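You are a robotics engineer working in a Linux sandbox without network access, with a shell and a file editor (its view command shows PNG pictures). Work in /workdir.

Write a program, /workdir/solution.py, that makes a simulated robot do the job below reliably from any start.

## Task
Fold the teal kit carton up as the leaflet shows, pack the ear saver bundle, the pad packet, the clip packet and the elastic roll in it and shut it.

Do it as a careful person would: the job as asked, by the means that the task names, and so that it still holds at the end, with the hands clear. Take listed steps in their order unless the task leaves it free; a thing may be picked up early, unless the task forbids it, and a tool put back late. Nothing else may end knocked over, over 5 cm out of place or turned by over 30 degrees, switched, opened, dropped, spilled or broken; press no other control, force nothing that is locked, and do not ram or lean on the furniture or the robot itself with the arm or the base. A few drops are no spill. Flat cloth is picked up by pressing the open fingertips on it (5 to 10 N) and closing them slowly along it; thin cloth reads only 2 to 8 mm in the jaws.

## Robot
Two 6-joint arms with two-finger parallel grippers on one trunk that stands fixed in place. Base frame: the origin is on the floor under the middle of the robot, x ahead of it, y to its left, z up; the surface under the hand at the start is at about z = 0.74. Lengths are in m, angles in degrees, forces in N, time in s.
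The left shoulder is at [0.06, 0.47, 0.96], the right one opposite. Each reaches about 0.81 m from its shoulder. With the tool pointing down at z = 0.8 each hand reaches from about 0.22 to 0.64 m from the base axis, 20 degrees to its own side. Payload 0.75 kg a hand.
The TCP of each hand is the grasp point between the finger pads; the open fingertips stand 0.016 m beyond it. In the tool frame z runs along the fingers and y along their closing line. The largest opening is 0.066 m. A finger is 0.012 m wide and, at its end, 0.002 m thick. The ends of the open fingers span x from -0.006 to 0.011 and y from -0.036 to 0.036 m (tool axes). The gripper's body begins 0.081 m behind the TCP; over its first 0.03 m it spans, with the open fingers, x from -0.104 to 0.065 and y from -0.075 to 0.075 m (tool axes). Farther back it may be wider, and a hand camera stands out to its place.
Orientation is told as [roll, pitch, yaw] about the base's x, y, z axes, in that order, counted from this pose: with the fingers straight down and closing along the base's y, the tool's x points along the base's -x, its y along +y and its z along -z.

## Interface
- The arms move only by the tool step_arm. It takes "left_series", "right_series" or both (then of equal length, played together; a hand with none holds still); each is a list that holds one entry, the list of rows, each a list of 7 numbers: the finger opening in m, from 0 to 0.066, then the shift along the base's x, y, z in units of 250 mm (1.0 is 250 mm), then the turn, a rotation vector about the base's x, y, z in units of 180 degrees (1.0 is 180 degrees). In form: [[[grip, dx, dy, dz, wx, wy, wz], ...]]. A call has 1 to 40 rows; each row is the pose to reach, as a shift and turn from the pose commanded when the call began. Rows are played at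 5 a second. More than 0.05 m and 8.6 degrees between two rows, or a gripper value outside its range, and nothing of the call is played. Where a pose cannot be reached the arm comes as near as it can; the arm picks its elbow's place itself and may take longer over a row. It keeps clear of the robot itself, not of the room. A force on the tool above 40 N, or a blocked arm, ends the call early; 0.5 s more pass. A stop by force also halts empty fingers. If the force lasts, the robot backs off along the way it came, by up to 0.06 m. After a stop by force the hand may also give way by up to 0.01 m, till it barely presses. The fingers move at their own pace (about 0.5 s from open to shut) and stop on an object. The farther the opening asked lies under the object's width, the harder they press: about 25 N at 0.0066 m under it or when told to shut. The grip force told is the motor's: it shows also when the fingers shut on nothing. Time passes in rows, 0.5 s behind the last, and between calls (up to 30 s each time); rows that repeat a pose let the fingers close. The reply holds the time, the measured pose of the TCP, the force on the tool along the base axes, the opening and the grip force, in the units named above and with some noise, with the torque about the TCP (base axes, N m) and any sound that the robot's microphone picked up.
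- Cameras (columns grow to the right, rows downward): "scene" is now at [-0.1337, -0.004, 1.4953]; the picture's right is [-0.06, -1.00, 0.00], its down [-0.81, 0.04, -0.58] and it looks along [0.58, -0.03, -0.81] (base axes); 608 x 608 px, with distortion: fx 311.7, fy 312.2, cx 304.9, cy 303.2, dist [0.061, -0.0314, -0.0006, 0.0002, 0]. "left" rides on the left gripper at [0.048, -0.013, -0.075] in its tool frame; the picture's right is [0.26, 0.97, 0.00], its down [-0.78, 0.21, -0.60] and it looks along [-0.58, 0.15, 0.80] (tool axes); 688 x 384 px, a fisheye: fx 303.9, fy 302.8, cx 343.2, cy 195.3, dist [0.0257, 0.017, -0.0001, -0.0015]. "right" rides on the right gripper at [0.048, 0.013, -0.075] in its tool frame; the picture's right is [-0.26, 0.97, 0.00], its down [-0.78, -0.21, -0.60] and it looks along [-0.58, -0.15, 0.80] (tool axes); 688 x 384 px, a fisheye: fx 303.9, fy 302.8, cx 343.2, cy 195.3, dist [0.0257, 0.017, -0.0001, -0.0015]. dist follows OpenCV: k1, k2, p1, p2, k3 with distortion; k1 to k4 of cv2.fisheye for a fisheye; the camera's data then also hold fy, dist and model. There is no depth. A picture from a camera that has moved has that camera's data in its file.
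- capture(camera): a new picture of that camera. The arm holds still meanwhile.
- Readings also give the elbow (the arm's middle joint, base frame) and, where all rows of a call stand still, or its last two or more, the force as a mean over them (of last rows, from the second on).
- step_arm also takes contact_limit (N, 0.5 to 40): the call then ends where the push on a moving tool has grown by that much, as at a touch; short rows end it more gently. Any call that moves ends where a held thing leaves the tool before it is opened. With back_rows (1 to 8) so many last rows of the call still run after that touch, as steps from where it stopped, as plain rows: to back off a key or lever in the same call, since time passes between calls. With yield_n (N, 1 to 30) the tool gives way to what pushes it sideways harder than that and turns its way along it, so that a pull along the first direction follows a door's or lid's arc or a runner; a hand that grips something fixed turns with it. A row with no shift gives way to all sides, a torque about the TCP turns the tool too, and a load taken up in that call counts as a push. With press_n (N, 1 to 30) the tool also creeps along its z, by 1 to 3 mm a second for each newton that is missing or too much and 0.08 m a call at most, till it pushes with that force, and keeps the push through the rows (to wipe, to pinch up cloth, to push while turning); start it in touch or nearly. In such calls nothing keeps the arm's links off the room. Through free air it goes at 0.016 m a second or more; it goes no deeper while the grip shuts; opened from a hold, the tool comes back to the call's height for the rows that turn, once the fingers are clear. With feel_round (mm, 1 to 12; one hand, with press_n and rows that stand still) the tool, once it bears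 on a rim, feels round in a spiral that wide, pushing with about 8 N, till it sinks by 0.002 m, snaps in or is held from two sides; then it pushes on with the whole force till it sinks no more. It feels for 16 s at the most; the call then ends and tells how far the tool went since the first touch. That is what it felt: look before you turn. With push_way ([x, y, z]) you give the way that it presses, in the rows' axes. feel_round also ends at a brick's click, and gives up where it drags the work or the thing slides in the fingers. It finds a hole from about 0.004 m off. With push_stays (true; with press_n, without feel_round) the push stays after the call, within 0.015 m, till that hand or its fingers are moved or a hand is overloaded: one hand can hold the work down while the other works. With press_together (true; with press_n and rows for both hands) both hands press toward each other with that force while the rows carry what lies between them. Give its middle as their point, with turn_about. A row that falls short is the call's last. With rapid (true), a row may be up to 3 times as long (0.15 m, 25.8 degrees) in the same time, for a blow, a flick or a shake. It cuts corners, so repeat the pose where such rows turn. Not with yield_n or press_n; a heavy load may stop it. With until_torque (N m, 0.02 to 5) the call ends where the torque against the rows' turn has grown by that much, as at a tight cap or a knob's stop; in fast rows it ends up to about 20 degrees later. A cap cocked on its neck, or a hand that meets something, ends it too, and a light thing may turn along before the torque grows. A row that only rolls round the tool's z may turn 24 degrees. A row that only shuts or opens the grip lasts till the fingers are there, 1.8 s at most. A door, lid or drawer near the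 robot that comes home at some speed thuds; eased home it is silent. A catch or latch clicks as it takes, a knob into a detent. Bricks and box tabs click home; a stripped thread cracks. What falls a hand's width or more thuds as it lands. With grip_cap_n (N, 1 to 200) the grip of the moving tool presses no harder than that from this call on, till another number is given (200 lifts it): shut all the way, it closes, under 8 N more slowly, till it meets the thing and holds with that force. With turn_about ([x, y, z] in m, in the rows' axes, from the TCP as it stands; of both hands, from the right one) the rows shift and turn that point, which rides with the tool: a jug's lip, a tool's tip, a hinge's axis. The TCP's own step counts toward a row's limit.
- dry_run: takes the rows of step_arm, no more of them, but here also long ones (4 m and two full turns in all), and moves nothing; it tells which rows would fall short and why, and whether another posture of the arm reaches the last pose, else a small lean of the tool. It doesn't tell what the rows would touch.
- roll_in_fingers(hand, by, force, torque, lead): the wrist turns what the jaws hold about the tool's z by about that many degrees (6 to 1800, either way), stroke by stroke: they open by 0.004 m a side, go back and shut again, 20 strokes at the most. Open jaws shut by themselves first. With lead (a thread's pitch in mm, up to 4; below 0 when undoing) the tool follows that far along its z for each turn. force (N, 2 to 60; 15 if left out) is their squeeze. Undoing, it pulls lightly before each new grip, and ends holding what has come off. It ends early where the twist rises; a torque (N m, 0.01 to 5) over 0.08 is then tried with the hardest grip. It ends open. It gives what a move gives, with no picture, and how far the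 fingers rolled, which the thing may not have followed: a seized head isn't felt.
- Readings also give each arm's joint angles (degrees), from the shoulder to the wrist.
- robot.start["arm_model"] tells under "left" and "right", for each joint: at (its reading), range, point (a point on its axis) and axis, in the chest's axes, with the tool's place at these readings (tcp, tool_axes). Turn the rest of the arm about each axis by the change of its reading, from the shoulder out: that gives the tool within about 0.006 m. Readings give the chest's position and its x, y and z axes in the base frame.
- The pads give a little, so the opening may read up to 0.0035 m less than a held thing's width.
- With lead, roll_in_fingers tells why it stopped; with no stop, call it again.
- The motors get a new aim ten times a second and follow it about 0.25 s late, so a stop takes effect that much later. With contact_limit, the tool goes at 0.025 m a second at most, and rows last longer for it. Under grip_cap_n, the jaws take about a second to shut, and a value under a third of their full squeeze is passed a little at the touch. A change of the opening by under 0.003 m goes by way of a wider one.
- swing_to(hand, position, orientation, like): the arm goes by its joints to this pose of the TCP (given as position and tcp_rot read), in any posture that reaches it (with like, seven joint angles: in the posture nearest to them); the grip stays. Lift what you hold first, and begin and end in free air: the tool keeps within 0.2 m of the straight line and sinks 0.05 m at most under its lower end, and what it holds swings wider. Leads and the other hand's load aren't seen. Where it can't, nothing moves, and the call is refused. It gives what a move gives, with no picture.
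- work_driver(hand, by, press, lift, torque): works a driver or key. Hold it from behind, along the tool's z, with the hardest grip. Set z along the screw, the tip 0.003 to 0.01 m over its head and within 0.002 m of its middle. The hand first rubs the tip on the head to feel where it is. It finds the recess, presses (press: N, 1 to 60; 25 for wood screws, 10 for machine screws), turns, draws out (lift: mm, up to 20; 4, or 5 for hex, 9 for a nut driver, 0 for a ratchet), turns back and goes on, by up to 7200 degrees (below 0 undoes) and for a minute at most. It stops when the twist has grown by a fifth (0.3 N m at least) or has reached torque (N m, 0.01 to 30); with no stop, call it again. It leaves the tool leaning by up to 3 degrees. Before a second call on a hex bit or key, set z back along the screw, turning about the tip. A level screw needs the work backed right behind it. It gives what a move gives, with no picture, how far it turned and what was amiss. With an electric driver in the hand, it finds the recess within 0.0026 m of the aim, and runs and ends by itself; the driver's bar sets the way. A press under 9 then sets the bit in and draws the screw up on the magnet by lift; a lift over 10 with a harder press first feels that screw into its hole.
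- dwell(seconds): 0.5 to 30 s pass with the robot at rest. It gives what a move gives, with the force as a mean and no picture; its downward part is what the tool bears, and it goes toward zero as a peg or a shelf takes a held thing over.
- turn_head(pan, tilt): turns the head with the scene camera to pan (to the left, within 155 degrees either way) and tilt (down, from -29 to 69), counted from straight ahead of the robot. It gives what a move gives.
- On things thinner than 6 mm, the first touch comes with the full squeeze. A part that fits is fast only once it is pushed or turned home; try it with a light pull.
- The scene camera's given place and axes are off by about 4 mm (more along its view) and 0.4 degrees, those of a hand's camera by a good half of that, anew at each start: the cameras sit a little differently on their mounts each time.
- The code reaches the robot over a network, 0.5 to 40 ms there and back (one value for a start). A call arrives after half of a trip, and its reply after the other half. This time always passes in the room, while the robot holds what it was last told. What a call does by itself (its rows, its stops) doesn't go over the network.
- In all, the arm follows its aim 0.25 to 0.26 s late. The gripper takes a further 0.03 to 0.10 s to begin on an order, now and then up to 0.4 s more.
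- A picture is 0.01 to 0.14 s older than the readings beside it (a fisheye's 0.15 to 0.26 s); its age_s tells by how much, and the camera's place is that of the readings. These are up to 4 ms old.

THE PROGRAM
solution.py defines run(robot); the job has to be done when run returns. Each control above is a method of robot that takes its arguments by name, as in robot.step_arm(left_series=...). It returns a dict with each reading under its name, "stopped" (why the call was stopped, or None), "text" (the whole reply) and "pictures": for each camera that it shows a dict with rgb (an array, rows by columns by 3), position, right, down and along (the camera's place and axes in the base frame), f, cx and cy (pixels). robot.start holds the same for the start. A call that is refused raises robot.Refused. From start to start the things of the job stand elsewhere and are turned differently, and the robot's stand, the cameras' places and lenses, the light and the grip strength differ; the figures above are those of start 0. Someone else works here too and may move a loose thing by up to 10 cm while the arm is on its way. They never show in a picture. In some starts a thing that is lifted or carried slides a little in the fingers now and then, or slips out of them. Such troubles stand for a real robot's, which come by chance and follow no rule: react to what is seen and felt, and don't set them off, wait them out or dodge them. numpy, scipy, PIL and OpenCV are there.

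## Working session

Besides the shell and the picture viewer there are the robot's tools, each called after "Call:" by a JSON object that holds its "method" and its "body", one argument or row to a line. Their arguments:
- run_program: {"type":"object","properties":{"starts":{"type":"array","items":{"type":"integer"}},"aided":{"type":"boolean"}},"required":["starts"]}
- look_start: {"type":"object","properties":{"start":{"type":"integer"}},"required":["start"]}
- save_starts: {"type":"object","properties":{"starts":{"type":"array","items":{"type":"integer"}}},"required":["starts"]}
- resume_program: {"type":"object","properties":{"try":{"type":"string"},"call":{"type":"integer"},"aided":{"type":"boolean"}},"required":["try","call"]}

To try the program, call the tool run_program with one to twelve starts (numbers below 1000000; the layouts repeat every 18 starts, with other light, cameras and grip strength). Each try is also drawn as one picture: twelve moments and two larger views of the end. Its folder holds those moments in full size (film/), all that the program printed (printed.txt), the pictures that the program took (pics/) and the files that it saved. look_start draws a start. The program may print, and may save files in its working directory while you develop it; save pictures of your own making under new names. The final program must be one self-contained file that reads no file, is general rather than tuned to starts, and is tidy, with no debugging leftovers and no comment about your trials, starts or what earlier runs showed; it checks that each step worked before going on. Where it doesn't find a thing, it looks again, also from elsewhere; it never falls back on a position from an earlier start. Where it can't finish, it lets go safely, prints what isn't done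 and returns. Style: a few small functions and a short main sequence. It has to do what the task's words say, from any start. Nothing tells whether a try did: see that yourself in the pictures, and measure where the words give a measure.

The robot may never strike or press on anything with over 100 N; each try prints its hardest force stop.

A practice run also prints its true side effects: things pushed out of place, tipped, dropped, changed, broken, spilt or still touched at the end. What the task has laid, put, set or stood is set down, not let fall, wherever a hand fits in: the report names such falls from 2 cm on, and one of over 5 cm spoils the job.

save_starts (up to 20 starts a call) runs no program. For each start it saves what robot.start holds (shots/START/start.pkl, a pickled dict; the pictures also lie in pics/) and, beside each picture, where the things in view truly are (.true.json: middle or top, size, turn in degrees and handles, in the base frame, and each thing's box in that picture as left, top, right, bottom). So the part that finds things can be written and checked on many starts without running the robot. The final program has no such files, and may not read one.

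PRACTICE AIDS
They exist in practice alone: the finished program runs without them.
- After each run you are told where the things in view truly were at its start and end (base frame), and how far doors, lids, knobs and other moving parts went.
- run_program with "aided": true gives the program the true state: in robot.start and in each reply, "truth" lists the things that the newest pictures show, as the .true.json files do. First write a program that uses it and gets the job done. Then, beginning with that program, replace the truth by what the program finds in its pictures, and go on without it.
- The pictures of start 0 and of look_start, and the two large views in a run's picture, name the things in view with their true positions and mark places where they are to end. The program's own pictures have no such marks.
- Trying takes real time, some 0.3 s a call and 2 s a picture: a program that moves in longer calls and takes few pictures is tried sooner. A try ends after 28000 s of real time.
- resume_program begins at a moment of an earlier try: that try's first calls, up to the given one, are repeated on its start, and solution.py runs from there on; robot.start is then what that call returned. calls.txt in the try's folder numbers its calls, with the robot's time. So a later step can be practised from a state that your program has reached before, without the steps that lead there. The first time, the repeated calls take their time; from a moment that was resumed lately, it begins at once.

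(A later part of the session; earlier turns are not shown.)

Call:
{"method": "run_program", "body": {
  "starts": [412,413,414,415,416,417,418,419,420,421,422,423],
  "aided": false
}}

```text
start 412: the program ran to its end; ended at 869 s after 434 calls; force stops 2, the hardest at 40 N; side effects: none; picture: runs/122_start412/film.png
truly, at the start (base frame, m): teal kit carton middle [0.319, -0.16, 0.741], turned 172.0 degrees; ear saver bundle middle [0.297, 0.149, 0.75], turned -81.0 degrees; teal kit carton inside top [0.319, -0.161, 0.743], turned 172.0 degrees; pad packet middle [0.541, 0.161, 0.751], turned -109.0 degrees; clip packet middle [0.338, 0.27, 0.751], turned -143.0 degrees; elastic roll middle [0.408, 0.135, 0.75], turned -61.0 degrees; teal kit carton front wall middle [0.338, -0.033, 0.741], turned to -0.0 degrees (shut 90.0, open 0.0); teal kit carton wall top middle [0.342, -0.003, 0.741], turned to -0.0 degrees (shut 90.0, open 0.0); teal kit carton inner wall middle [0.346, 0.026, 0.741], turned to 0.0 degrees (shut 90.0, open 0.0); teal kit carton left front ear middle [0.459, -0.052, 0.741], turned to -0.0 degrees (shut 90.0, open 0.0); teal kit carton right front ear middle [0.216, -0.016, 0.741], turned to -0.0 degrees (shut 90.0, open 0.0); teal kit carton left side middle [0.441, -0.178, 0.741], turned to 0.0 degrees (shut 90.0, open 0.0); teal kit carton right side middle [0.197, -0.142, 0.741], turned to 0.0 degrees (shut 90.0, open 0.0); wide pad middle [0.245, 0.33, 0.749], turned -85.0 degrees; shield visor middle [0.499, 0.441, 0.82], turned -93.0 degrees; teal kit carton back wall middle [0.3, -0.287, 0.741], turned to -0.0 degrees (shut 90.0, open 0.0)
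truly, at the end (base frame, m): teal kit carton middle [0.363, -0.02, 0.741], turned 178.0 degrees; teal kit carton inside top [0.363, -0.021, 0.743], turned 178.0 degrees; wide pad middle [0.245, 0.4, 0.749], turned -88.0 degrees; temple pad middle [0.3, 0.465, 0.749], turned -86.0 degrees; wide pad middle [0.245, 0.33, 0.749], turned -85.0 degrees; wide pad middle [0.245, 0.47, 0.749], turned -94.0 degrees; chin guard middle [0.391, 0.44, 0.747], turned -88.0 degrees; shield visor middle [0.499, 0.441, 0.82], turned -93.0 degrees; temple pad middle [0.3, 0.53, 0.749], turned -93.0 degrees; wide pad middle [0.245, 0.54, 0.749], turned -87.0 degrees; teal kit carton back wall middle [0.36, -0.122, 0.768], turned to 87.8 degrees (shut 90.0, open 0.0); teal kit carton wall top middle [0.366, 0.079, 0.794], turned to 92.2 degrees (shut 90.0, open 0.0); teal kit carton front wall middle [0.366, 0.082, 0.768], turned to 89.5 degrees (shut 90.0, open 0.0); teal kit carton inner wall middle [0.366, 0.075, 0.768], turned to 87.0 degrees (shut 90.0, open 0.0); leaflet middle [0.678, -0.334, 0.873], turned -91.0 degrees; teal kit carton lid middle [0.363, -0.027, 0.792], turned to 93.8 degrees (shut 90.0, open 0.0)
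truly, parts that move: teal kit carton front wall turns from 90 (shut) to 0 (open) degrees: -0 at the start, -0.1 to 90.5 on the way, 89.5 at the end; teal kit carton wall top turns from 90 (shut) to 0 (open) degrees: -0 at the start, -0.1 to 92.7 on the way, 92.2 at the end; teal kit carton inner wall turns from 90 (shut) to 0 (open) degrees: 0 at the start, -0.1 to 109.9 on the way, 87 at the end; teal kit carton left front ear turns from 90 (shut) to 0 (open) degrees: -0 at the start, -18.7 to 153.3 on the way, 89.6 at the end; teal kit carton right front ear turns from 90 (shut) to 0 (open) degrees: -0 at the start, -31.8 to 151.1 on the way, 89.6 at the end; teal kit carton left side turns from 90 (shut) to 0 (open) degrees: 0 at the start, -0.3 to 144.6 on the way, 90.9 at the end; teal kit carton right side turns from 90 (shut) to 0 (open) degrees: 0 at the start, -0.2 to 149.3 on the way, 90.6 at the end; teal kit carton back wall turns from 90 (shut) to 0 (open) degrees: -0 at the start, -3.4 to 90.5 on the way, 87.8 at the end
The carton is folded, packed and shut.

start 413: the program ran to its end; ended at 877 s after 445 calls; force stops 2, the hardest at 40 N; side effects: none; picture: runs/122_start413/film.png
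truly, at the start (base frame, m): teal kit carton middle [0.311, -0.16, 0.741], turned 170.0 degrees; ear saver bundle middle [0.248, 0.143, 0.75], turned -76.0 degrees; teal kit carton inside top [0.311, -0.161, 0.743], turned 170.0 degrees; pad packet middle [0.297, 0.274, 0.751], turned -135.0 degrees; clip packet middle [0.352, 0.132, 0.751], turned -80.0 degrees; elastic roll middle [0.443, 0.167, 0.75], turned -6.0 degrees; teal kit carton front wall middle [0.333, -0.033, 0.741], turned to -0.0 degrees (shut 90.0, open 0.0); teal kit carton right front ear middle [0.212, -0.013, 0.741], turned to -0.0 degrees (shut 90.0, open 0.0); teal kit carton wall top middle [0.339, -0.004, 0.741], turned to -0.0 degrees (shut 90.0, open 0.0); teal kit carton right side middle [0.19, -0.138, 0.741], turned to -0.0 degrees (shut 90.0, open 0.0); teal kit carton inner wall middle [0.344, 0.025, 0.741], turned to -0.0 degrees (shut 90.0, open 0.0); teal kit carton left front ear middle [0.454, -0.055, 0.741], turned to -0.0 degrees (shut 90.0, open 0.0); teal kit carton left side middle [0.433, -0.181, 0.741], turned to 0.0 degrees (shut 90.0, open 0.0); teal kit carton back wall middle [0.289, -0.286, 0.741], turned to -0.0 degrees (shut 90.0, open 0.0); teal kit carton right back ear middle [0.168, -0.264, 0.741], turned to 0.0 degrees (shut 90.0, open 0.0); wide pad middle [0.245, 0.38, 0.749], turned -85.0 degrees
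truly, at the end (base frame, m): teal kit carton middle [0.365, -0.013, 0.741], turned -179.0 degrees; teal kit carton inside top [0.365, -0.014, 0.743], turned -179.0 degrees; wide pad middle [0.245, 0.38, 0.749], turned -85.0 degrees; wide pad middle [0.245, 0.45, 0.749], turned -88.0 degrees; temple pad middle [0.3, 0.515, 0.749], turned -86.0 degrees; wide pad middle [0.245, 0.52, 0.749], turned -94.0 degrees; chin guard middle [0.391, 0.49, 0.747], turned -88.0 degrees; shield visor middle [0.499, 0.49, 0.82], turned -93.0 degrees; temple pad middle [0.3, 0.58, 0.749], turned -93.0 degrees; wide pad middle [0.245, 0.59, 0.749], turned -87.0 degrees; teal kit carton back wall middle [0.367, -0.115, 0.768], turned to 87.8 degrees (shut 90.0, open 0.0); teal kit carton wall top middle [0.363, 0.086, 0.794], turned to 91.2 degrees (shut 90.0, open 0.0); teal kit carton front wall middle [0.363, 0.089, 0.768], turned to 89.5 degrees (shut 90.0, open 0.0); teal kit carton inner wall middle [0.363, 0.082, 0.768], turned to 88.0 degrees (shut 90.0, open 0.0); teal kit carton lid middle [0.365, -0.02, 0.792], turned to 93.5 degrees (shut 90.0, open 0.0); teal kit carton right lid wing middle [0.276, -0.018, 0.772], turned to 98.2 degrees (shut 90.0, open 0.0)
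truly, parts that move: teal kit carton front wall turns from 90 (shut) to 0 (open) degrees: -0 at the start, -0 to 90.5 on the way, 89.5 at the end; teal kit carton right front ear turns from 90 (shut) to 0 (open) degrees: -0 at the start, -34.7 to 149.1 on the way, 89.6 at the end; teal kit carton wall top turns from 90 (shut) to 0 (open) degrees: -0 at the start, -0.1 to 91.5 on the way, 91.2 at the end; teal kit carton right side turns from 90 (shut) to 0 (open) degrees: -0 at the start, -0.1 to 150 on the way, 91.2 at the end; teal kit carton inner wall turns from 90 (shut) to 0 (open) degrees: -0 at the start, -0.1 to 109.4 on the way, 88 at the end; teal kit carton left front ear turns from 90 (shut) to 0 (open) degrees: -0 at the start, -8.5 to 150.1 on the way, 89.6 at the end; teal kit carton left side turns from 90 (shut) to 0 (open) degrees: 0 at the start, 0 to 138.3 on the way, 90.5 at the end; teal kit carton back wall turns from 90 (shut) to 0 (open) degrees: -0 at the start, -4.2 to 90.5 on the way, 87.8 at the end
The carton is folded, packed and shut.

start 414: the program ran to its end; ended at 937 s after 471 calls; force stops 2, the hardest at 40 N; side effects: none; picture: runs/122_start414/film.png
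truly, at the start (base frame, m): teal kit carton middle [0.444, -0.228, 0.741], turned 170.0 degrees; ear saver bundle middle [0.297, 0.033, 0.75], turned 141.0 degrees; teal kit carton inside top [0.444, -0.23, 0.743], turned 170.0 degrees; pad packet middle [0.518, 0.07, 0.751], turned 31.0 degrees; clip packet middle [0.508, 0.167, 0.751], turned -26.0 degrees; elastic roll middle [0.254, 0.193, 0.75], turned -111.0 degrees; teal kit carton right side middle [0.323, -0.206, 0.741], turned to 0.0 degrees (shut 90.0, open 0.0); teal kit carton right front ear middle [0.346, -0.081, 0.741], turned to -0.0 degrees (shut 90.0, open 0.0); wide pad middle [0.245, 0.28, 0.749], turned -85.0 degrees; teal kit carton right back ear middle [0.3, -0.332, 0.741], turned to 0.0 degrees (shut 90.0, open 0.0); teal kit carton front wall middle [0.467, -0.102, 0.741], turned to -0.0 degrees (shut 90.0, open 0.0); teal kit carton wall top middle [0.473, -0.073, 0.741], turned to -0.0 degrees (shut 90.0, open 0.0); teal kit carton inner wall middle [0.478, -0.044, 0.741], turned to 0.0 degrees (shut 90.0, open 0.0); wide pad middle [0.245, 0.35, 0.749], turned -88.0 degrees; teal kit carton back wall middle [0.421, -0.354, 0.741], turned to -0.0 degrees (shut 90.0, open 0.0); shield visor middle [0.499, 0.391, 0.82], turned -93.0 degrees
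truly, at the end (base frame, m): teal kit carton middle [0.373, -0.014, 0.741], turned -180.0 degrees; teal kit carton inside top [0.373, -0.016, 0.743], turned -180.0 degrees; temple pad middle [0.3, 0.415, 0.749], turned -86.0 degrees; wide pad middle [0.245, 0.42, 0.749], turned -94.0 degrees; wide pad middle [0.245, 0.35, 0.749], turned -88.0 degrees; temple pad middle [0.3, 0.48, 0.749], turned -93.0 degrees; chin guard middle [0.391, 0.39, 0.747], turned -88.0 degrees; wide pad middle [0.245, 0.49, 0.749], turned -87.0 degrees; wide pad middle [0.245, 0.28, 0.749], turned -85.0 degrees; shield visor middle [0.499, 0.391, 0.82], turned -93.0 degrees; teal kit carton back wall middle [0.373, -0.117, 0.768], turned to 87.8 degrees (shut 90.0, open 0.0); teal kit carton wall top middle [0.373, 0.085, 0.794], turned to 92.1 degrees (shut 90.0, open 0.0); teal kit carton front wall middle [0.373, 0.088, 0.768], turned to 89.5 degrees (shut 90.0, open 0.0); teal kit carton inner wall middle [0.373, 0.081, 0.768], turned to 87.1 degrees (shut 90.0, open 0.0); teal kit carton lid middle [0.373, -0.021, 0.792], turned to 94.0 degrees (shut 90.0, open 0.0); teal kit carton right lid wing middle [0.284, -0.018, 0.771], turned to 98.5 degrees (shut 90.0, open 0.0)
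truly, parts that move: teal kit carton right side turns from 90 (shut) to 0 (open) degrees: 0 at the start, -0.1 to 149.1 on the way, 91.2 at the end; teal kit carton right front ear turns from 90 (shut) to 0 (open) degrees: -0 at the start, -32 to 154.2 on the way, 89.6 at the end; teal kit carton right back ear turns from 90 (shut) to 0 (open) degrees: 0 at the start, -32.4 to 172 on the way, 89.5 at the end; teal kit carton front wall turns from 90 (shut) to 0 (open) degrees: -0 at the start, -0 to 90.5 on the way, 89.5 at the end; teal kit carton wall top turns from 90 (shut) to 0 (open) degrees: -0 at the start, -0.1 to 95.2 on the way, 92.1 at the end; teal kit carton inner wall turns from 90 (shut) to 0 (open) degrees: 0 at the start, -0.1 to 108.6 on the way, 87.1 at the end; teal kit carton back wall turns from 90 (shut) to 0 (open) degrees: -0 at the start, -2.5 to 90.5 on the way, 87.8 at the end; teal kit carton right lid wing turns from 90 (shut) to 0 (open) degrees: 0 at the start, 0 to 171.3 on the way, 98.5 at the end
The carton is folded, packed and shut.

start 415: the program ran to its end; ended at 1029 s after 532 calls; force stops 2, the hardest at 40 N; side effects: none; picture: runs/122_start415/film.png
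truly, at the start (base frame, m): teal kit carton middle [0.325, -0.341, 0.741], turned 161.0 degrees; ear saver bundle middle [0.492, 0.068, 0.75], turned 19.0 degrees; teal kit carton inside top [0.324, -0.343, 0.743], turned 161.0 degrees; pad packet middle [0.462, -0.049, 0.751], turned 45.0 degrees; clip packet middle [0.293, 0.063, 0.751], turned -95.0 degrees; elastic roll middle [0.337, -0.065, 0.75], turned -125.0 degrees; teal kit carton back wall middle [0.284, -0.463, 0.741], turned to -0.0 degrees (shut 90.0, open 0.0); teal kit carton left side middle [0.442, -0.38, 0.741], turned to 0.0 degrees (shut 90.0, open 0.0); teal kit carton right front ear middle [0.249, -0.181, 0.741], turned to -0.0 degrees (shut 90.0, open 0.0); teal kit carton left back ear middle [0.401, -0.501, 0.741], turned to 0.0 degrees (shut 90.0, open 0.0); teal kit carton inner wall middle [0.385, -0.163, 0.741], turned to -0.0 degrees (shut 90.0, open 0.0); teal kit carton wall top middle [0.375, -0.191, 0.741], turned to -0.0 degrees (shut 90.0, open 0.0); teal kit carton right side middle [0.208, -0.302, 0.741], turned to 0.0 degrees (shut 90.0, open 0.0); teal kit carton front wall middle [0.366, -0.22, 0.741], turned to -0.0 degrees (shut 90.0, open 0.0); teal kit carton right back ear middle [0.168, -0.423, 0.741], turned to 0.0 degrees (shut 90.0, open 0.0); wide pad middle [0.245, 0.23, 0.749], turned -85.0 degrees
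truly, at the end (base frame, m): teal kit carton middle [0.357, -0.014, 0.741], turned 180.0 degrees; teal kit carton inside top [0.357, -0.016, 0.743], turned 180.0 degrees; temple pad middle [0.3, 0.43, 0.749], turned -93.0 degrees; temple pad middle [0.3, 0.365, 0.749], turned -86.0 degrees; wide pad middle [0.245, 0.37, 0.749], turned -94.0 degrees; wide pad middle [0.245, 0.44, 0.749], turned -87.0 degrees; chin guard middle [0.391, 0.34, 0.747], turned -88.0 degrees; wide pad middle [0.245, 0.3, 0.749], turned -88.0 degrees; shield visor middle [0.499, 0.341, 0.82], turned -93.0 degrees; wide pad middle [0.235, 0.23, 0.749], turned -88.0 degrees; teal kit carton right back ear middle [0.289, -0.112, 0.768], turned to 89.5 degrees (shut 90.0, open 0.0); teal kit carton back wall middle [0.356, -0.117, 0.768], turned to 87.7 degrees (shut 90.0, open 0.0); teal kit carton wall top middle [0.357, 0.084, 0.794], turned to 91.4 degrees (shut 90.0, open 0.0); teal kit carton front wall middle [0.357, 0.088, 0.768], turned to 89.5 degrees (shut 90.0, open 0.0); teal kit carton inner wall middle [0.357, 0.08, 0.768], turned to 87.8 degrees (shut 90.0, open 0.0); teal kit carton lid flap middle [0.357, 0.076, 0.769], turned to 86.5 degrees (shut 90.0, open 0.0)
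truly, parts that move: teal kit carton back wall turns from 90 (shut) to 0 (open) degrees: -0 at the start, -3.3 to 90.5 on the way, 87.7 at the end; teal kit carton left side turns from 90 (shut) to 0 (open) degrees: 0 at the start, 0 to 145.3 on the way, 90.5 at the end; teal kit carton right front ear turns from 90 (shut) to 0 (open) degrees: -0 at the start, -33.1 to 150.1 on the way, 89.6 at the end; teal kit carton left back ear turns from 90 (shut) to 0 (open) degrees: 0 at the start, -20.5 to 172 on the way, 89.5 at the end; teal kit carton inner wall turns from 90 (shut) to 0 (open) degrees: -0 at the start, -0.1 to 109.7 on the way, 87.8 at the end; teal kit carton wall top turns from 90 (shut) to 0 (open) degrees: -0 at the start, -0.1 to 91.8 on the way, 91.4 at the end; teal kit carton right side turns from 90 (shut) to 0 (open) degrees: 0 at the start, 0 to 149.3 on the way, 89.6 at the end; teal kit carton front wall turns from 90 (shut) to 0 (open) degrees: -0 at the start, -0 to 90.5 on the way, 89.5 at the end
The carton is folded, packed and shut.

start 416: the program ran to its end; ended at 997 s after 516 calls; force stops 1, the hardest at 40 N; side effects: none; picture: runs/122_start416/film.png
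truly, at the start (base frame, m): teal kit carton middle [0.467, -0.305, 0.741], turned 160.0 degrees; ear saver bundle middle [0.326, 0.008, 0.75], turned -115.0 degrees; teal kit carton inside top [0.466, -0.306, 0.743], turned 160.0 degrees; pad packet middle [0.608, 0.105, 0.751], turned -16.0 degrees; clip packet middle [0.49, 0.074, 0.751], turned 0.0 degrees; elastic roll middle [0.497, -0.011, 0.75], turned -36.0 degrees; teal kit carton right side middle [0.351, -0.262, 0.741], turned to 0.0 degrees (shut 90.0, open 0.0); teal kit carton right front ear middle [0.396, -0.142, 0.741], turned to -0.0 degrees (shut 90.0, open 0.0); teal kit carton front wall middle [0.511, -0.184, 0.741], turned to -0.0 degrees (shut 90.0, open 0.0); teal kit carton right back ear middle [0.308, -0.382, 0.741], turned to 0.0 degrees (shut 90.0, open 0.0); teal kit carton wall top middle [0.522, -0.156, 0.741], turned to -0.0 degrees (shut 90.0, open 0.0); teal kit carton back wall middle [0.423, -0.425, 0.741], turned to -0.0 degrees (shut 90.0, open 0.0); teal kit carton inner wall middle [0.532, -0.129, 0.741], turned to 0.0 degrees (shut 90.0, open 0.0); wide pad middle [0.295, 0.23, 0.749], turned -85.0 degrees; teal kit carton left side middle [0.583, -0.347, 0.741], turned to 0.0 degrees (shut 90.0, open 0.0); teal kit carton left front ear middle [0.627, -0.227, 0.741], turned to -0.0 degrees (shut 90.0, open 0.0)
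truly, at the end (base frame, m): teal kit carton middle [0.377, -0.014, 0.741], turned 177.0 degrees; teal kit carton inside top [0.377, -0.016, 0.743], turned 177.0 degrees; wide pad middle [0.295, 0.37, 0.749], turned -94.0 degrees; wide pad middle [0.295, 0.44, 0.749], turned -87.0 degrees; temple pad middle [0.35, 0.43, 0.749], turned -93.0 degrees; temple pad middle [0.35, 0.365, 0.749], turned -86.0 degrees; wide pad middle [0.295, 0.3, 0.749], turned -88.0 degrees; chin guard middle [0.441, 0.34, 0.747], turned -88.0 degrees; wide pad middle [0.295, 0.23, 0.749], turned -85.0 degrees; shield visor middle [0.549, 0.341, 0.82], turned -93.0 degrees; teal kit carton back wall middle [0.371, -0.116, 0.768], turned to 87.8 degrees (shut 90.0, open 0.0); teal kit carton wall top middle [0.382, 0.085, 0.794], turned to 91.2 degrees (shut 90.0, open 0.0); teal kit carton front wall middle [0.383, 0.088, 0.768], turned to 89.5 degrees (shut 90.0, open 0.0); teal kit carton inner wall middle [0.382, 0.081, 0.768], turned to 88.0 degrees (shut 90.0, open 0.0); teal kit carton lid middle [0.376, -0.021, 0.792], turned to 93.5 degrees (shut 90.0, open 0.0); teal kit carton right lid wing middle [0.288, -0.013, 0.772], turned to 99.1 degrees (shut 90.0, open 0.0)
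truly, parts that move: teal kit carton right side turns from 90 (shut) to 0 (open) degrees: 0 at the start, 0 to 150.7 on the way, 90.3 at the end; teal kit carton right front ear turns from 90 (shut) to 0 (open) degrees: -0 at the start, -38 to 152.1 on the way, 89.6 at the end; teal kit carton front wall turns from 90 (shut) to 0 (open) degrees: -0 at the start, -0 to 90.5 on the way, 89.5 at the end; teal kit carton right back ear turns from 90 (shut) to 0 (open) degrees: 0 at the start, -38.4 to 172 on the way, 89.5 at the end; teal kit carton wall top turns from 90 (shut) to 0 (open) degrees: -0 at the start, -0.1 to 97 on the way, 91.2 at the end; teal kit carton back wall turns from 90 (shut) to 0 (open) degrees: -0 at the start, -2.7 to 90.5 on the way, 87.8 at the end; teal kit carton inner wall turns from 90 (shut) to 0 (open) degrees: 0 at the start, -0.1 to 103.3 on the way, 88 at the end; teal kit carton left side turns from 90 (shut) to 0 (open) degrees: 0 at the start, -0.1 to 144.3 on the way, 91.1 at the end
The carton is folded, packed and shut.

start 417: the program ran to its end; ended at 877 s after 446 calls; force stops 1, the hardest at 40 N; side effects: none; picture: runs/122_start417/film.png
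truly, at the start (base frame, m): teal kit carton middle [0.389, -0.296, 0.741], turned 169.0 degrees; ear saver bundle middle [0.234, 0.028, 0.75], turned -80.0 degrees; teal kit carton inside top [0.389, -0.298, 0.743], turned 169.0 degrees; pad packet middle [0.474, 0.028, 0.751], turned -176.0 degrees; clip packet middle [0.318, 0.253, 0.751], turned -86.0 degrees; elastic roll middle [0.369, 0.02, 0.75], turned 156.0 degrees; teal kit carton front wall middle [0.415, -0.17, 0.741], turned to -0.0 degrees (shut 90.0, open 0.0); teal kit carton wall top middle [0.421, -0.141, 0.741], turned to -0.0 degrees (shut 90.0, open 0.0); teal kit carton right side middle [0.269, -0.272, 0.741], turned to 0.0 degrees (shut 90.0, open 0.0); teal kit carton right front ear middle [0.294, -0.147, 0.741], turned to -0.0 degrees (shut 90.0, open 0.0); teal kit carton inner wall middle [0.426, -0.112, 0.741], turned to 0.0 degrees (shut 90.0, open 0.0); teal kit carton left side middle [0.51, -0.32, 0.741], turned to 0.0 degrees (shut 90.0, open 0.0); teal kit carton left front ear middle [0.535, -0.195, 0.741], turned to -0.0 degrees (shut 90.0, open 0.0); teal kit carton back wall middle [0.364, -0.422, 0.741], turned to -0.0 degrees (shut 90.0, open 0.0); teal kit carton right back ear middle [0.244, -0.397, 0.741], turned to 0.0 degrees (shut 90.0, open 0.0); leaflet middle [0.668, -0.303, 0.873], turned -104.0 degrees
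truly, at the end (base frame, m): teal kit carton middle [0.371, -0.017, 0.741], turned 178.0 degrees; teal kit carton inside top [0.371, -0.018, 0.743], turned 178.0 degrees; shield visor middle [0.449, 0.391, 0.82], turned -93.0 degrees; chin guard middle [0.341, 0.39, 0.747], turned -88.0 degrees; temple pad middle [0.25, 0.415, 0.749], turned -86.0 degrees; temple pad middle [0.25, 0.48, 0.749], turned -93.0 degrees; teal kit carton back wall middle [0.369, -0.119, 0.768], turned to 87.8 degrees (shut 90.0, open 0.0); teal kit carton wall top middle [0.374, 0.082, 0.794], turned to 90.7 degrees (shut 90.0, open 0.0); teal kit carton front wall middle [0.374, 0.085, 0.768], turned to 89.5 degrees (shut 90.0, open 0.0); teal kit carton inner wall middle [0.374, 0.078, 0.768], turned to 88.5 degrees (shut 90.0, open 0.0); teal kit carton lid middle [0.371, -0.024, 0.791], turned to 94.0 degrees (shut 90.0, open 0.0); leaflet middle [0.689, -0.303, 0.873], turned -101.0 degrees; teal kit carton right lid wing middle [0.282, -0.018, 0.77], turned to 98.6 degrees (shut 90.0, open 0.0); teal kit carton right side middle [0.275, -0.014, 0.768], turned to 90.1 degrees (shut 90.0, open 0.0)
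truly, parts that move: teal kit carton front wall turns from 90 (shut) to 0 (open) degrees: -0 at the start, -0 to 90.5 on the way, 89.5 at the end; teal kit carton wall top turns from 90 (shut) to 0 (open) degrees: -0 at the start, -0.1 to 96.5 on the way, 90.7 at the end; teal kit carton right side turns from 90 (shut) to 0 (open) degrees: 0 at the start, -0.1 to 149 on the way, 90.1 at the end; teal kit carton right front ear turns from 90 (shut) to 0 (open) degrees: -0 at the start, -30.8 to 152.4 on the way, 89.6 at the end; teal kit carton inner wall turns from 90 (shut) to 0 (open) degrees: 0 at the start, -0.1 to 109.6 on the way, 88.5 at the end; teal kit carton left side turns from 90 (shut) to 0 (open) degrees: 0 at the start, -0.1 to 145 on the way, 90.9 at the end; teal kit carton left front ear turns from 90 (shut) to 0 (open) degrees: -0 at the start, -19.5 to 155.3 on the way, 89.6 at the end; teal kit carton back wall turns from 90 (shut) to 0 (open) degrees: -0 at the start, -1.1 to 90.5 on the way, 87.8 at the end
The carton is folded, packed and shut.

start 418: the program ran to its end; ended at 864 s after 429 calls; force stops 1, the hardest at 40 N; side effects: none; picture: runs/122_start418/film.png
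truly, at the start (base frame, m): teal kit carton middle [0.319, -0.191, 0.741], turned 176.0 degrees; ear saver bundle middle [0.409, 0.223, 0.75], turned -7.0 degrees; teal kit carton inside top [0.319, -0.193, 0.743], turned 176.0 degrees; pad packet middle [0.515, 0.031, 0.751], turned 90.0 degrees; clip packet middle [0.273, 0.116, 0.751], turned -52.0 degrees; elastic roll middle [0.437, 0.118, 0.75], turned 30.0 degrees; teal kit carton inner wall middle [0.331, -0.004, 0.741], turned to 0.0 degrees (shut 90.0, open 0.0); teal kit carton wall top middle [0.329, -0.034, 0.741], turned to -0.0 degrees (shut 90.0, open 0.0); teal kit carton front wall middle [0.327, -0.063, 0.741], turned to -0.0 degrees (shut 90.0, open 0.0); wide pad middle [0.245, 0.28, 0.749], turned -85.0 degrees; teal kit carton left side middle [0.442, -0.199, 0.741], turned to 0.0 degrees (shut 90.0, open 0.0); teal kit carton left front ear middle [0.45, -0.072, 0.741], turned to -0.0 degrees (shut 90.0, open 0.0); teal kit carton right side middle [0.196, -0.184, 0.741], turned to 0.0 degrees (shut 90.0, open 0.0); teal kit carton right front ear middle [0.205, -0.056, 0.741], turned to -0.0 degrees (shut 90.0, open 0.0); teal kit carton back wall middle [0.311, -0.319, 0.741], turned to -0.0 degrees (shut 90.0, open 0.0); wide pad middle [0.245, 0.35, 0.749], turned -88.0 degrees
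truly, at the end (base frame, m): teal kit carton middle [0.379, -0.017, 0.741], turned 179.0 degrees; teal kit carton inside top [0.379, -0.019, 0.743], turned 179.0 degrees; temple pad middle [0.3, 0.415, 0.749], turned -86.0 degrees; wide pad middle [0.245, 0.42, 0.749], turned -94.0 degrees; temple pad middle [0.3, 0.48, 0.749], turned -93.0 degrees; wide pad middle [0.245, 0.35, 0.749], turned -88.0 degrees; chin guard middle [0.391, 0.39, 0.747], turned -88.0 degrees; wide pad middle [0.245, 0.49, 0.749], turned -87.0 degrees; shield visor middle [0.499, 0.39, 0.82], turned -93.0 degrees; wide pad middle [0.245, 0.28, 0.749], turned -85.0 degrees; teal kit carton back wall middle [0.377, -0.12, 0.768], turned to 87.7 degrees (shut 90.0, open 0.0); teal kit carton wall top middle [0.381, 0.081, 0.794], turned to 91.4 degrees (shut 90.0, open 0.0); teal kit carton front wall middle [0.381, 0.085, 0.768], turned to 89.5 degrees (shut 90.0, open 0.0); teal kit carton inner wall middle [0.381, 0.078, 0.768], turned to 87.8 degrees (shut 90.0, open 0.0); teal kit carton lid middle [0.379, -0.024, 0.792], turned to 93.7 degrees (shut 90.0, open 0.0); teal kit carton right lid wing middle [0.29, -0.019, 0.771], turned to 98.5 degrees (shut 90.0, open 0.0)
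truly, parts that move: teal kit carton inner wall turns from 90 (shut) to 0 (open) degrees: 0 at the start, -0.1 to 110 on the way, 87.8 at the end; teal kit carton wall top turns from 90 (shut) to 0 (open) degrees: -0 at the start, -0.1 to 96.1 on the way, 91.4 at the end; teal kit carton front wall turns from 90 (shut) to 0 (open) degrees: -0 at the start, -0.3 to 90.5 on the way, 89.5 at the end; teal kit carton left side turns from 90 (shut) to 0 (open) degrees: 0 at the start, -0.3 to 143.7 on the way, 90.4 at the end; teal kit carton left front ear turns from 90 (shut) to 0 (open) degrees: -0 at the start, -16.6 to 153 on the way, 89.6 at the end; teal kit carton right side turns from 90 (shut) to 0 (open) degrees: 0 at the start, -0.1 to 149.1 on the way, 91 at the end; teal kit carton right front ear turns from 90 (shut) to 0 (open) degrees: -0 at the start, -31.5 to 151.6 on the way, 89.6 at the end; teal kit carton back wall turns from 90 (shut) to 0 (open) degrees: -0 at the start, -2.8 to 90.5 on the way, 87.7 at the end
The carton is folded, packed and shut.

start 419: the program ran to its end; ended at 945 s after 492 calls; force stops 2, the hardest at 40 N; side effects: none; picture: runs/122_start419/film.png
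truly, at the start (base frame, m): teal kit carton middle [0.374, -0.347, 0.741], turned 174.0 degrees; ear saver bundle middle [0.441, 0.112, 0.75], turned -64.0 degrees; teal kit carton inside top [0.374, -0.349, 0.743], turned 174.0 degrees; pad packet middle [0.442, -0.023, 0.751], turned -1.0 degrees; clip packet middle [0.54, -0.014, 0.751], turned -126.0 degrees; elastic roll middle [0.345, -0.071, 0.75], turned 86.0 degrees; teal kit carton right side middle [0.252, -0.334, 0.741], turned to 0.0 degrees (shut 90.0, open 0.0); teal kit carton inner wall middle [0.395, -0.161, 0.741], turned to -0.0 degrees (shut 90.0, open 0.0); teal kit carton right front ear middle [0.266, -0.207, 0.741], turned to -0.0 degrees (shut 90.0, open 0.0); teal kit carton back wall middle [0.36, -0.475, 0.741], turned to -0.0 degrees (shut 90.0, open 0.0); teal kit carton wall top middle [0.391, -0.19, 0.741], turned to -0.0 degrees (shut 90.0, open 0.0); teal kit carton front wall middle [0.388, -0.22, 0.741], turned to -0.0 degrees (shut 90.0, open 0.0); wide pad middle [0.295, 0.23, 0.749], turned -85.0 degrees; teal kit carton right back ear middle [0.238, -0.461, 0.741], turned to 0.0 degrees (shut 90.0, open 0.0); teal kit carton left side middle [0.496, -0.361, 0.741], turned to 0.0 degrees (shut 90.0, open 0.0); teal kit carton left back ear middle [0.482, -0.488, 0.741], turned to 0.0 degrees (shut 90.0, open 0.0)
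truly, at the end (base frame, m): teal kit carton middle [0.369, -0.025, 0.741], turned 177.0 degrees; teal kit carton inside top [0.369, -0.027, 0.743], turned 177.0 degrees; wide pad middle [0.295, 0.37, 0.749], turned -94.0 degrees; wide pad middle [0.295, 0.44, 0.749], turned -87.0 degrees; temple pad middle [0.35, 0.365, 0.749], turned -86.0 degrees; temple pad middle [0.35, 0.43, 0.749], turned -93.0 degrees; wide pad middle [0.295, 0.3, 0.749], turned -88.0 degrees; chin guard middle [0.441, 0.34, 0.747], turned -88.0 degrees; wide pad middle [0.295, 0.23, 0.749], turned -85.0 degrees; shield visor middle [0.549, 0.341, 0.82], turned -93.0 degrees; teal kit carton back wall middle [0.364, -0.127, 0.768], turned to 87.7 degrees (shut 90.0, open 0.0); teal kit carton wall top middle [0.375, 0.073, 0.795], turned to 82.9 degrees (shut 90.0, open 0.0); teal kit carton front wall middle [0.375, 0.077, 0.768], turned to 89.5 degrees (shut 90.0, open 0.0); teal kit carton inner wall middle [0.375, 0.07, 0.769], turned to 96.3 degrees (shut 90.0, open 0.0); teal kit carton lid middle [0.369, -0.032, 0.793], turned to 93.2 degrees (shut 90.0, open 0.0); teal kit carton right lid wing middle [0.281, -0.024, 0.772], turned to 99.1 degrees (shut 90.0, open 0.0)
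truly, parts that move: teal kit carton right side turns from 90 (shut) to 0 (open) degrees: 0 at the start, -0.1 to 150.1 on the way, 90.2 at the end; teal kit carton inner wall turns from 90 (shut) to 0 (open) degrees: -0 at the start, -0 to 110.4 on the way, 96.3 at the end; teal kit carton right front ear turns from 90 (shut) to 0 (open) degrees: -0 at the start, -37.5 to 150 on the way, 89.6 at the end; teal kit carton back wall turns from 90 (shut) to 0 (open) degrees: -0 at the start, -2.5 to 90.5 on the way, 87.7 at the end; teal kit carton wall top turns from 90 (shut) to 0 (open) degrees: -0 at the start, -0.1 to 89.3 on the way, 82.9 at the end; teal kit carton front wall turns from 90 (shut) to 0 (open) degrees: -0 at the start, -0 to 90.5 on the way, 89.5 at the end; teal kit carton right back ear turns from 90 (shut) to 0 (open) degrees: 0 at the start, -37.7 to 172 on the way, 89.9 at the end; teal kit carton left side turns from 90 (shut) to 0 (open) degrees: 0 at the start, 0 to 145.3 on the way, 91 at the end
The carton is folded, packed and shut.

start 420: the program ran to its end; ended at 841 s after 411 calls; force stops 1, the hardest at 40 N; side effects: none; picture: runs/122_start420/film.png
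truly, at the start (base frame, m): teal kit carton middle [0.304, -0.138, 0.741], turned -179.0 degrees; ear saver bundle middle [0.243, 0.178, 0.75], turned -84.0 degrees; teal kit carton inside top [0.304, -0.14, 0.743], turned -179.0 degrees; pad packet middle [0.488, 0.204, 0.751], turned -149.0 degrees; clip packet middle [0.389, 0.292, 0.751], turned 84.0 degrees; elastic roll middle [0.558, 0.021, 0.75], turned 102.0 degrees; teal kit carton front wall middle [0.301, -0.01, 0.741], turned to -0.0 degrees (shut 90.0, open 0.0); teal kit carton left side middle [0.427, -0.136, 0.741], turned to 0.0 degrees (shut 90.0, open 0.0); teal kit carton left front ear middle [0.424, -0.009, 0.741], turned to -0.0 degrees (shut 90.0, open 0.0); teal kit carton wall top middle [0.301, 0.02, 0.741], turned to -0.0 degrees (shut 90.0, open 0.0); teal kit carton inner wall middle [0.3, 0.049, 0.741], turned to 0.0 degrees (shut 90.0, open 0.0); shield visor middle [0.499, 0.49, 0.82], turned -93.0 degrees; teal kit carton right side middle [0.18, -0.14, 0.741], turned to -0.0 degrees (shut 90.0, open 0.0); teal kit carton right front ear middle [0.178, -0.013, 0.741], turned to -0.0 degrees (shut 90.0, open 0.0); teal kit carton back wall middle [0.306, -0.267, 0.741], turned to -0.0 degrees (shut 90.0, open 0.0); teal kit carton left back ear middle [0.429, -0.264, 0.741], turned to 0.0 degrees (shut 90.0, open 0.0)
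truly, at the end (base frame, m): teal kit carton middle [0.371, -0.01, 0.741], turned 179.0 degrees; teal kit carton inside top [0.371, -0.012, 0.743], turned 179.0 degrees; wide pad middle [0.245, 0.38, 0.749], turned -85.0 degrees; wide pad middle [0.245, 0.45, 0.749], turned -88.0 degrees; temple pad middle [0.3, 0.515, 0.749], turned -86.0 degrees; wide pad middle [0.245, 0.52, 0.749], turned -94.0 degrees; chin guard middle [0.391, 0.49, 0.747], turned -88.0 degrees; shield visor middle [0.499, 0.49, 0.82], turned -93.0 degrees; temple pad middle [0.3, 0.58, 0.749], turned -93.0 degrees; wide pad middle [0.245, 0.59, 0.749], turned -87.0 degrees; teal kit carton right back ear middle [0.302, -0.108, 0.768], turned to 89.5 degrees (shut 90.0, open 0.0); teal kit carton back wall middle [0.369, -0.113, 0.768], turned to 87.7 degrees (shut 90.0, open 0.0); teal kit carton wall top middle [0.373, 0.088, 0.795], turned to 90.2 degrees (shut 90.0, open 0.0); teal kit carton front wall middle [0.373, 0.091, 0.768], turned to 89.5 degrees (shut 90.0, open 0.0); teal kit carton inner wall middle [0.373, 0.084, 0.768], turned to 89.0 degrees (shut 90.0, open 0.0); teal kit carton lid middle [0.371, -0.018, 0.792], turned to 93.4 degrees (shut 90.0, open 0.0)
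truly, parts that move: teal kit carton front wall turns from 90 (shut) to 0 (open) degrees: -0 at the start, -0 to 90.5 on the way, 89.5 at the end; teal kit carton left side turns from 90 (shut) to 0 (open) degrees: 0 at the start, -0.3 to 144.4 on the way, 90.7 at the end; teal kit carton left front ear turns from 90 (shut) to 0 (open) degrees: -0 at the start, -18 to 154.2 on the way, 89.6 at the end; teal kit carton wall top turns from 90 (shut) to 0 (open) degrees: -0 at the start, -0.2 to 96.5 on the way, 90.2 at the end; teal kit carton inner wall turns from 90 (shut) to 0 (open) degrees: 0 at the start, -0.1 to 110 on the way, 89 at the end; teal kit carton right side turns from 90 (shut) to 0 (open) degrees: -0 at the start, -0.1 to 148.8 on the way, 90.2 at the end; teal kit carton right front ear turns from 90 (shut) to 0 (open) degrees: -0 at the start, -30.1 to 151.8 on the way, 89.6 at the end; teal kit carton back wall turns from 90 (shut) to 0 (open) degrees: -0 at the start, -3.2 to 90.5 on the way, 87.7 at the end
The carton is folded, packed and shut.

start 421: the program ran to its end; ended at 827 s after 404 calls; force stops 1, the hardest at 40 N; side effects: none; picture: runs/122_start421/film.png
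truly, at the start (base frame, m): teal kit carton middle [0.392, -0.112, 0.741], turned 157.0 degrees; ear saver bundle middle [0.268, 0.258, 0.75], turned 41.0 degrees; teal kit carton inside top [0.392, -0.113, 0.743], turned 157.0 degrees; pad packet middle [0.545, 0.148, 0.751], turned -6.0 degrees; clip packet middle [0.456, 0.219, 0.751], turned -101.0 degrees; elastic roll middle [0.308, 0.144, 0.75], turned 180.0 degrees; shield visor middle [0.499, 0.49, 0.82], turned -93.0 degrees; teal kit carton right side middle [0.279, -0.064, 0.741], turned to 0.0 degrees (shut 90.0, open 0.0); wide pad middle [0.245, 0.38, 0.749], turned -85.0 degrees; chin guard middle [0.391, 0.49, 0.747], turned -88.0 degrees; teal kit carton front wall middle [0.442, 0.006, 0.741], turned to -0.0 degrees (shut 90.0, open 0.0); teal kit carton right front ear middle [0.329, 0.054, 0.741], turned to -0.0 degrees (shut 90.0, open 0.0); wide pad middle [0.245, 0.45, 0.749], turned -88.0 degrees; teal kit carton wall top middle [0.454, 0.034, 0.741], turned to -0.0 degrees (shut 90.0, open 0.0); temple pad middle [0.3, 0.515, 0.749], turned -86.0 degrees; teal kit carton back wall middle [0.343, -0.23, 0.741], turned to -0.0 degrees (shut 90.0, open 0.0)
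truly, at the end (base frame, m): teal kit carton middle [0.377, -0.017, 0.741], turned 179.0 degrees; teal kit carton inside top [0.377, -0.019, 0.743], turned 179.0 degrees; wide pad middle [0.245, 0.38, 0.749], turned -85.0 degrees; wide pad middle [0.245, 0.45, 0.749], turned -88.0 degrees; temple pad middle [0.3, 0.515, 0.749], turned -86.0 degrees; chin guard middle [0.391, 0.49, 0.747], turned -88.0 degrees; wide pad middle [0.245, 0.52, 0.749], turned -94.0 degrees; shield visor middle [0.499, 0.49, 0.82], turned -93.0 degrees; temple pad middle [0.3, 0.58, 0.749], turned -93.0 degrees; wide pad middle [0.245, 0.59, 0.749], turned -87.0 degrees; teal kit carton back wall middle [0.374, -0.12, 0.768], turned to 87.7 degrees (shut 90.0, open 0.0); teal kit carton wall top middle [0.38, 0.081, 0.794], turned to 91.8 degrees (shut 90.0, open 0.0); teal kit carton front wall middle [0.38, 0.084, 0.768], turned to 89.5 degrees (shut 90.0, open 0.0); teal kit carton inner wall middle [0.38, 0.077, 0.768], turned to 87.4 degrees (shut 90.0, open 0.0); teal kit carton lid middle [0.377, -0.024, 0.792], turned to 93.6 degrees (shut 90.0, open 0.0); teal kit carton right lid wing middle [0.288, -0.019, 0.771], turned to 98.9 degrees (shut 90.0, open 0.0)
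truly, parts that move: teal kit carton right side turns from 90 (shut) to 0 (open) degrees: 0 at the start, -0.1 to 152.2 on the way, 91.2 at the end; teal kit carton front wall turns from 90 (shut) to 0 (open) degrees: -0 at the start, -0 to 90.5 on the way, 89.5 at the end; teal kit carton right front ear turns from 90 (shut) to 0 (open) degrees: -0 at the start, -47.7 to 152.7 on the way, 89.6 at the end; teal kit carton wall top turns from 90 (shut) to 0 (open) degrees: -0 at the start, -0.1 to 96.5 on the way, 91.8 at the end; teal kit carton back wall turns from 90 (shut) to 0 (open) degrees: -0 at the start, -2.6 to 90.5 on the way, 87.7 at the end; teal kit carton lid turns from 90 (shut) to 0 (open) degrees: 0 at the start, -1.6 to 93.6 on the way, 93.6 at the end; teal kit carton lid flap turns from 90 (shut) to 0 (open) degrees: 0 at the start, -1.4 to 122.1 on the way, 86.2 at the end; teal kit carton left lid wing turns from 90 (shut) to 0 (open) degrees: 0 at the start, 0 to 164 on the way, 94 at the end
The carton is folded, packed and shut.

start 422: the program ran to its end; ended at 920 s after 473 calls; force stops 0; side effects: none; picture: runs/122_start422/film.png
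truly, at the start (base frame, m): teal kit carton middle [0.487, -0.317, 0.741], turned -175.0 degrees; ear saver bundle middle [0.326, 0.026, 0.75], turned 69.0 degrees; teal kit carton inside top [0.487, -0.319, 0.743], turned -175.0 degrees; pad packet middle [0.435, 0.163, 0.751], turned -114.0 degrees; clip packet middle [0.591, 0.047, 0.751], turned 133.0 degrees; elastic roll middle [0.506, 0.036, 0.75], turned 82.0 degrees; teal kit carton right front ear middle [0.354, -0.201, 0.741], turned to -0.0 degrees (shut 90.0, open 0.0); teal kit carton right side middle [0.364, -0.328, 0.741], turned to 0.0 degrees (shut 90.0, open 0.0); teal kit carton front wall middle [0.476, -0.189, 0.741], turned to -0.0 degrees (shut 90.0, open 0.0); teal kit carton wall top middle [0.474, -0.16, 0.741], turned to -0.0 degrees (shut 90.0, open 0.0); teal kit carton inner wall middle [0.471, -0.13, 0.741], turned to 0.0 degrees (shut 90.0, open 0.0); wide pad middle [0.295, 0.23, 0.749], turned -85.0 degrees; teal kit carton right back ear middle [0.375, -0.455, 0.741], turned to 0.0 degrees (shut 90.0, open 0.0); teal kit carton back wall middle [0.498, -0.445, 0.741], turned to -0.0 degrees (shut 90.0, open 0.0); teal kit carton left front ear middle [0.599, -0.18, 0.741], turned to -0.0 degrees (shut 90.0, open 0.0); teal kit carton left side middle [0.61, -0.307, 0.741], turned to 0.0 degrees (shut 90.0, open 0.0)
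truly, at the end (base frame, m): teal kit carton middle [0.375, -0.013, 0.741], turned 178.0 degrees; teal kit carton inside top [0.375, -0.015, 0.743], turned 178.0 degrees; wide pad middle [0.295, 0.37, 0.749], turned -94.0 degrees; wide pad middle [0.295, 0.44, 0.749], turned -87.0 degrees; temple pad middle [0.35, 0.43, 0.749], turned -93.0 degrees; temple pad middle [0.35, 0.365, 0.749], turned -86.0 degrees; wide pad middle [0.295, 0.3, 0.749], turned -88.0 degrees; chin guard middle [0.441, 0.34, 0.747], turned -88.0 degrees; wide pad middle [0.295, 0.23, 0.749], turned -85.0 degrees; shield visor middle [0.549, 0.34, 0.82], turned -93.0 degrees; teal kit carton back wall middle [0.372, -0.116, 0.768], turned to 87.8 degrees (shut 90.0, open 0.0); teal kit carton wall top middle [0.379, 0.085, 0.794], turned to 91.0 degrees (shut 90.0, open 0.0); teal kit carton front wall middle [0.379, 0.089, 0.768], turned to 89.5 degrees (shut 90.0, open 0.0); teal kit carton inner wall middle [0.379, 0.082, 0.768], turned to 88.2 degrees (shut 90.0, open 0.0); teal kit carton lid middle [0.375, -0.02, 0.791], turned to 94.2 degrees (shut 90.0, open 0.0); teal kit carton right lid wing middle [0.286, -0.014, 0.77], turned to 98.4 degrees (shut 90.0, open 0.0)
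truly, parts that move: teal kit carton right front ear turns from 90 (shut) to 0 (open) degrees: -0 at the start, -33.6 to 155.2 on the way, 89.6 at the end; teal kit carton right side turns from 90 (shut) to 0 (open) degrees: 0 at the start, -0.1 to 149.7 on the way, 90.8 at the end; teal kit carton front wall turns from 90 (shut) to 0 (open) degrees: -0 at the start, -0 to 90.5 on the way, 89.5 at the end; teal kit carton wall top turns from 90 (shut) to 0 (open) degrees: -0 at the start, -0.1 to 96.1 on the way, 91 at the end; teal kit carton inner wall turns from 90 (shut) to 0 (open) degrees: 0 at the start, -0.1 to 110.3 on the way, 88.2 at the end; teal kit carton right back ear turns from 90 (shut) to 0 (open) degrees: 0 at the start, -34.1 to 172 on the way, 89.5 at the end; teal kit carton back wall turns from 90 (shut) to 0 (open) degrees: -0 at the start, -3.2 to 90.5 on the way, 87.8 at the end; teal kit carton left front ear turns from 90 (shut) to 0 (open) degrees: -0 at the start, -16.1 to 153.6 on the way, 89.6 at the end
The carton is folded, packed and shut.

start 423: the program ran to its end; ended at 1198 s after 742 calls; force stops 6, the hardest at 40 N; side effects: none; picture: runs/122_start423/film.png
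truly, at the start (base frame, m): teal kit carton middle [0.416, -0.192, 0.741], turned 147.0 degrees; ear saver bundle middle [0.381, 0.146, 0.75], turned -176.0 degrees; teal kit carton inside top [0.415, -0.194, 0.743], turned 147.0 degrees; pad packet middle [0.519, 0.286, 0.751], turned 116.0 degrees; clip packet middle [0.238, 0.269, 0.751], turned -61.0 degrees; elastic roll middle [0.574, 0.088, 0.75], turned -160.0 degrees; teal kit carton right side middle [0.313, -0.125, 0.741], turned to 0.0 degrees (shut 90.0, open 0.0); teal kit carton right front ear middle [0.383, -0.018, 0.741], turned to -0.0 degrees (shut 90.0, open 0.0); teal kit carton right back ear middle [0.243, -0.232, 0.741], turned to 0.0 degrees (shut 90.0, open 0.0); teal kit carton front wall middle [0.486, -0.085, 0.741], turned to -0.0 degrees (shut 90.0, open 0.0); teal kit carton back wall middle [0.346, -0.3, 0.741], turned to -0.0 degrees (shut 90.0, open 0.0); teal kit carton wall top middle [0.503, -0.06, 0.741], turned to -0.0 degrees (shut 90.0, open 0.0); teal kit carton inner wall middle [0.519, -0.036, 0.741], turned to 0.0 degrees (shut 90.0, open 0.0); teal kit carton left side middle [0.519, -0.26, 0.741], turned to 0.0 degrees (shut 90.0, open 0.0); teal kit carton right lid wing middle [0.182, -0.344, 0.741], turned to 0.0 degrees (shut 90.0, open 0.0); teal kit carton left front ear middle [0.589, -0.153, 0.741], turned to -0.0 degrees (shut 90.0, open 0.0)
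truly, at the end (base frame, m): teal kit carton middle [0.369, -0.054, 0.741], turned 179.0 degrees; ear saver bundle middle [0.368, -0.003, 0.753], turned 180.0 degrees; teal kit carton inside top [0.369, -0.056, 0.743], turned 179.0 degrees; pad packet middle [0.386, -0.068, 0.754], turned 91.0 degrees; clip packet middle [0.321, -0.09, 0.754], turned 57.0 degrees; elastic roll middle [0.468, 0.156, 0.75], turned 117.0 degrees; teal kit carton wall top middle [0.37, 0.044, 0.795], turned to 87.2 degrees (shut 90.0, open 0.0); teal kit carton left front ear middle [0.437, 0.043, 0.769], turned to 89.6 degrees (shut 90.0, open 0.0); teal kit carton lid flap middle [0.365, -0.39, 0.841], turned to 70.1 degrees (shut 90.0, open 0.0); teal kit carton front wall middle [0.37, 0.048, 0.768], turned to 89.5 degrees (shut 90.0, open 0.0); teal kit carton inner wall middle [0.37, 0.041, 0.769], turned to 92.1 degrees (shut 90.0, open 0.0); teal kit carton left lid wing middle [0.455, -0.296, 0.81], turned to 97.7 degrees (shut 90.0, open 0.0); teal kit carton right lid wing middle [0.277, -0.294, 0.81], turned to 99.6 degrees (shut 90.0, open 0.0); teal kit carton lid middle [0.366, -0.298, 0.789], turned to -1.5 degrees (shut 90.0, open 0.0); teal kit carton left side middle [0.466, -0.055, 0.768], turned to 89.0 degrees (shut 90.0, open 0.0); shield visor middle [0.499, 0.49, 0.82], turned -93.0 degrees
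truly, parts that move: teal kit carton right side turns from 90 (shut) to 0 (open) degrees: 0 at the start, -0.1 to 148.5 on the way, 91 at the end; teal kit carton right front ear turns from 90 (shut) to 0 (open) degrees: -0 at the start, -28.9 to 149.3 on the way, 89.6 at the end; teal kit carton right back ear turns from 90 (shut) to 0 (open) degrees: 0 at the start, -29.4 to 172 on the way, 90.1 at the end; teal kit carton front wall turns from 90 (shut) to 0 (open) degrees: -0 at the start, -0 to 91 on the way, 89.5 at the end; teal kit carton back wall turns from 90 (shut) to 0 (open) degrees: -0 at the start, -2.9 to 83.6 on the way, 19.5 at the end; teal kit carton wall top turns from 90 (shut) to 0 (open) degrees: -0 at the start, -0.1 to 87.3 on the way, 87.2 at the end; teal kit carton inner wall turns from 90 (shut) to 0 (open) degrees: 0 at the start, -0.1 to 111.9 on the way, 92.1 at the end; teal kit carton left side turns from 90 (shut) to 0 (open) degrees: 0 at the start, -0.4 to 136.4 on the way, 89 at the end
Stopped: the parts could not be put in. Not done: pack the parts, shut the lid.
```

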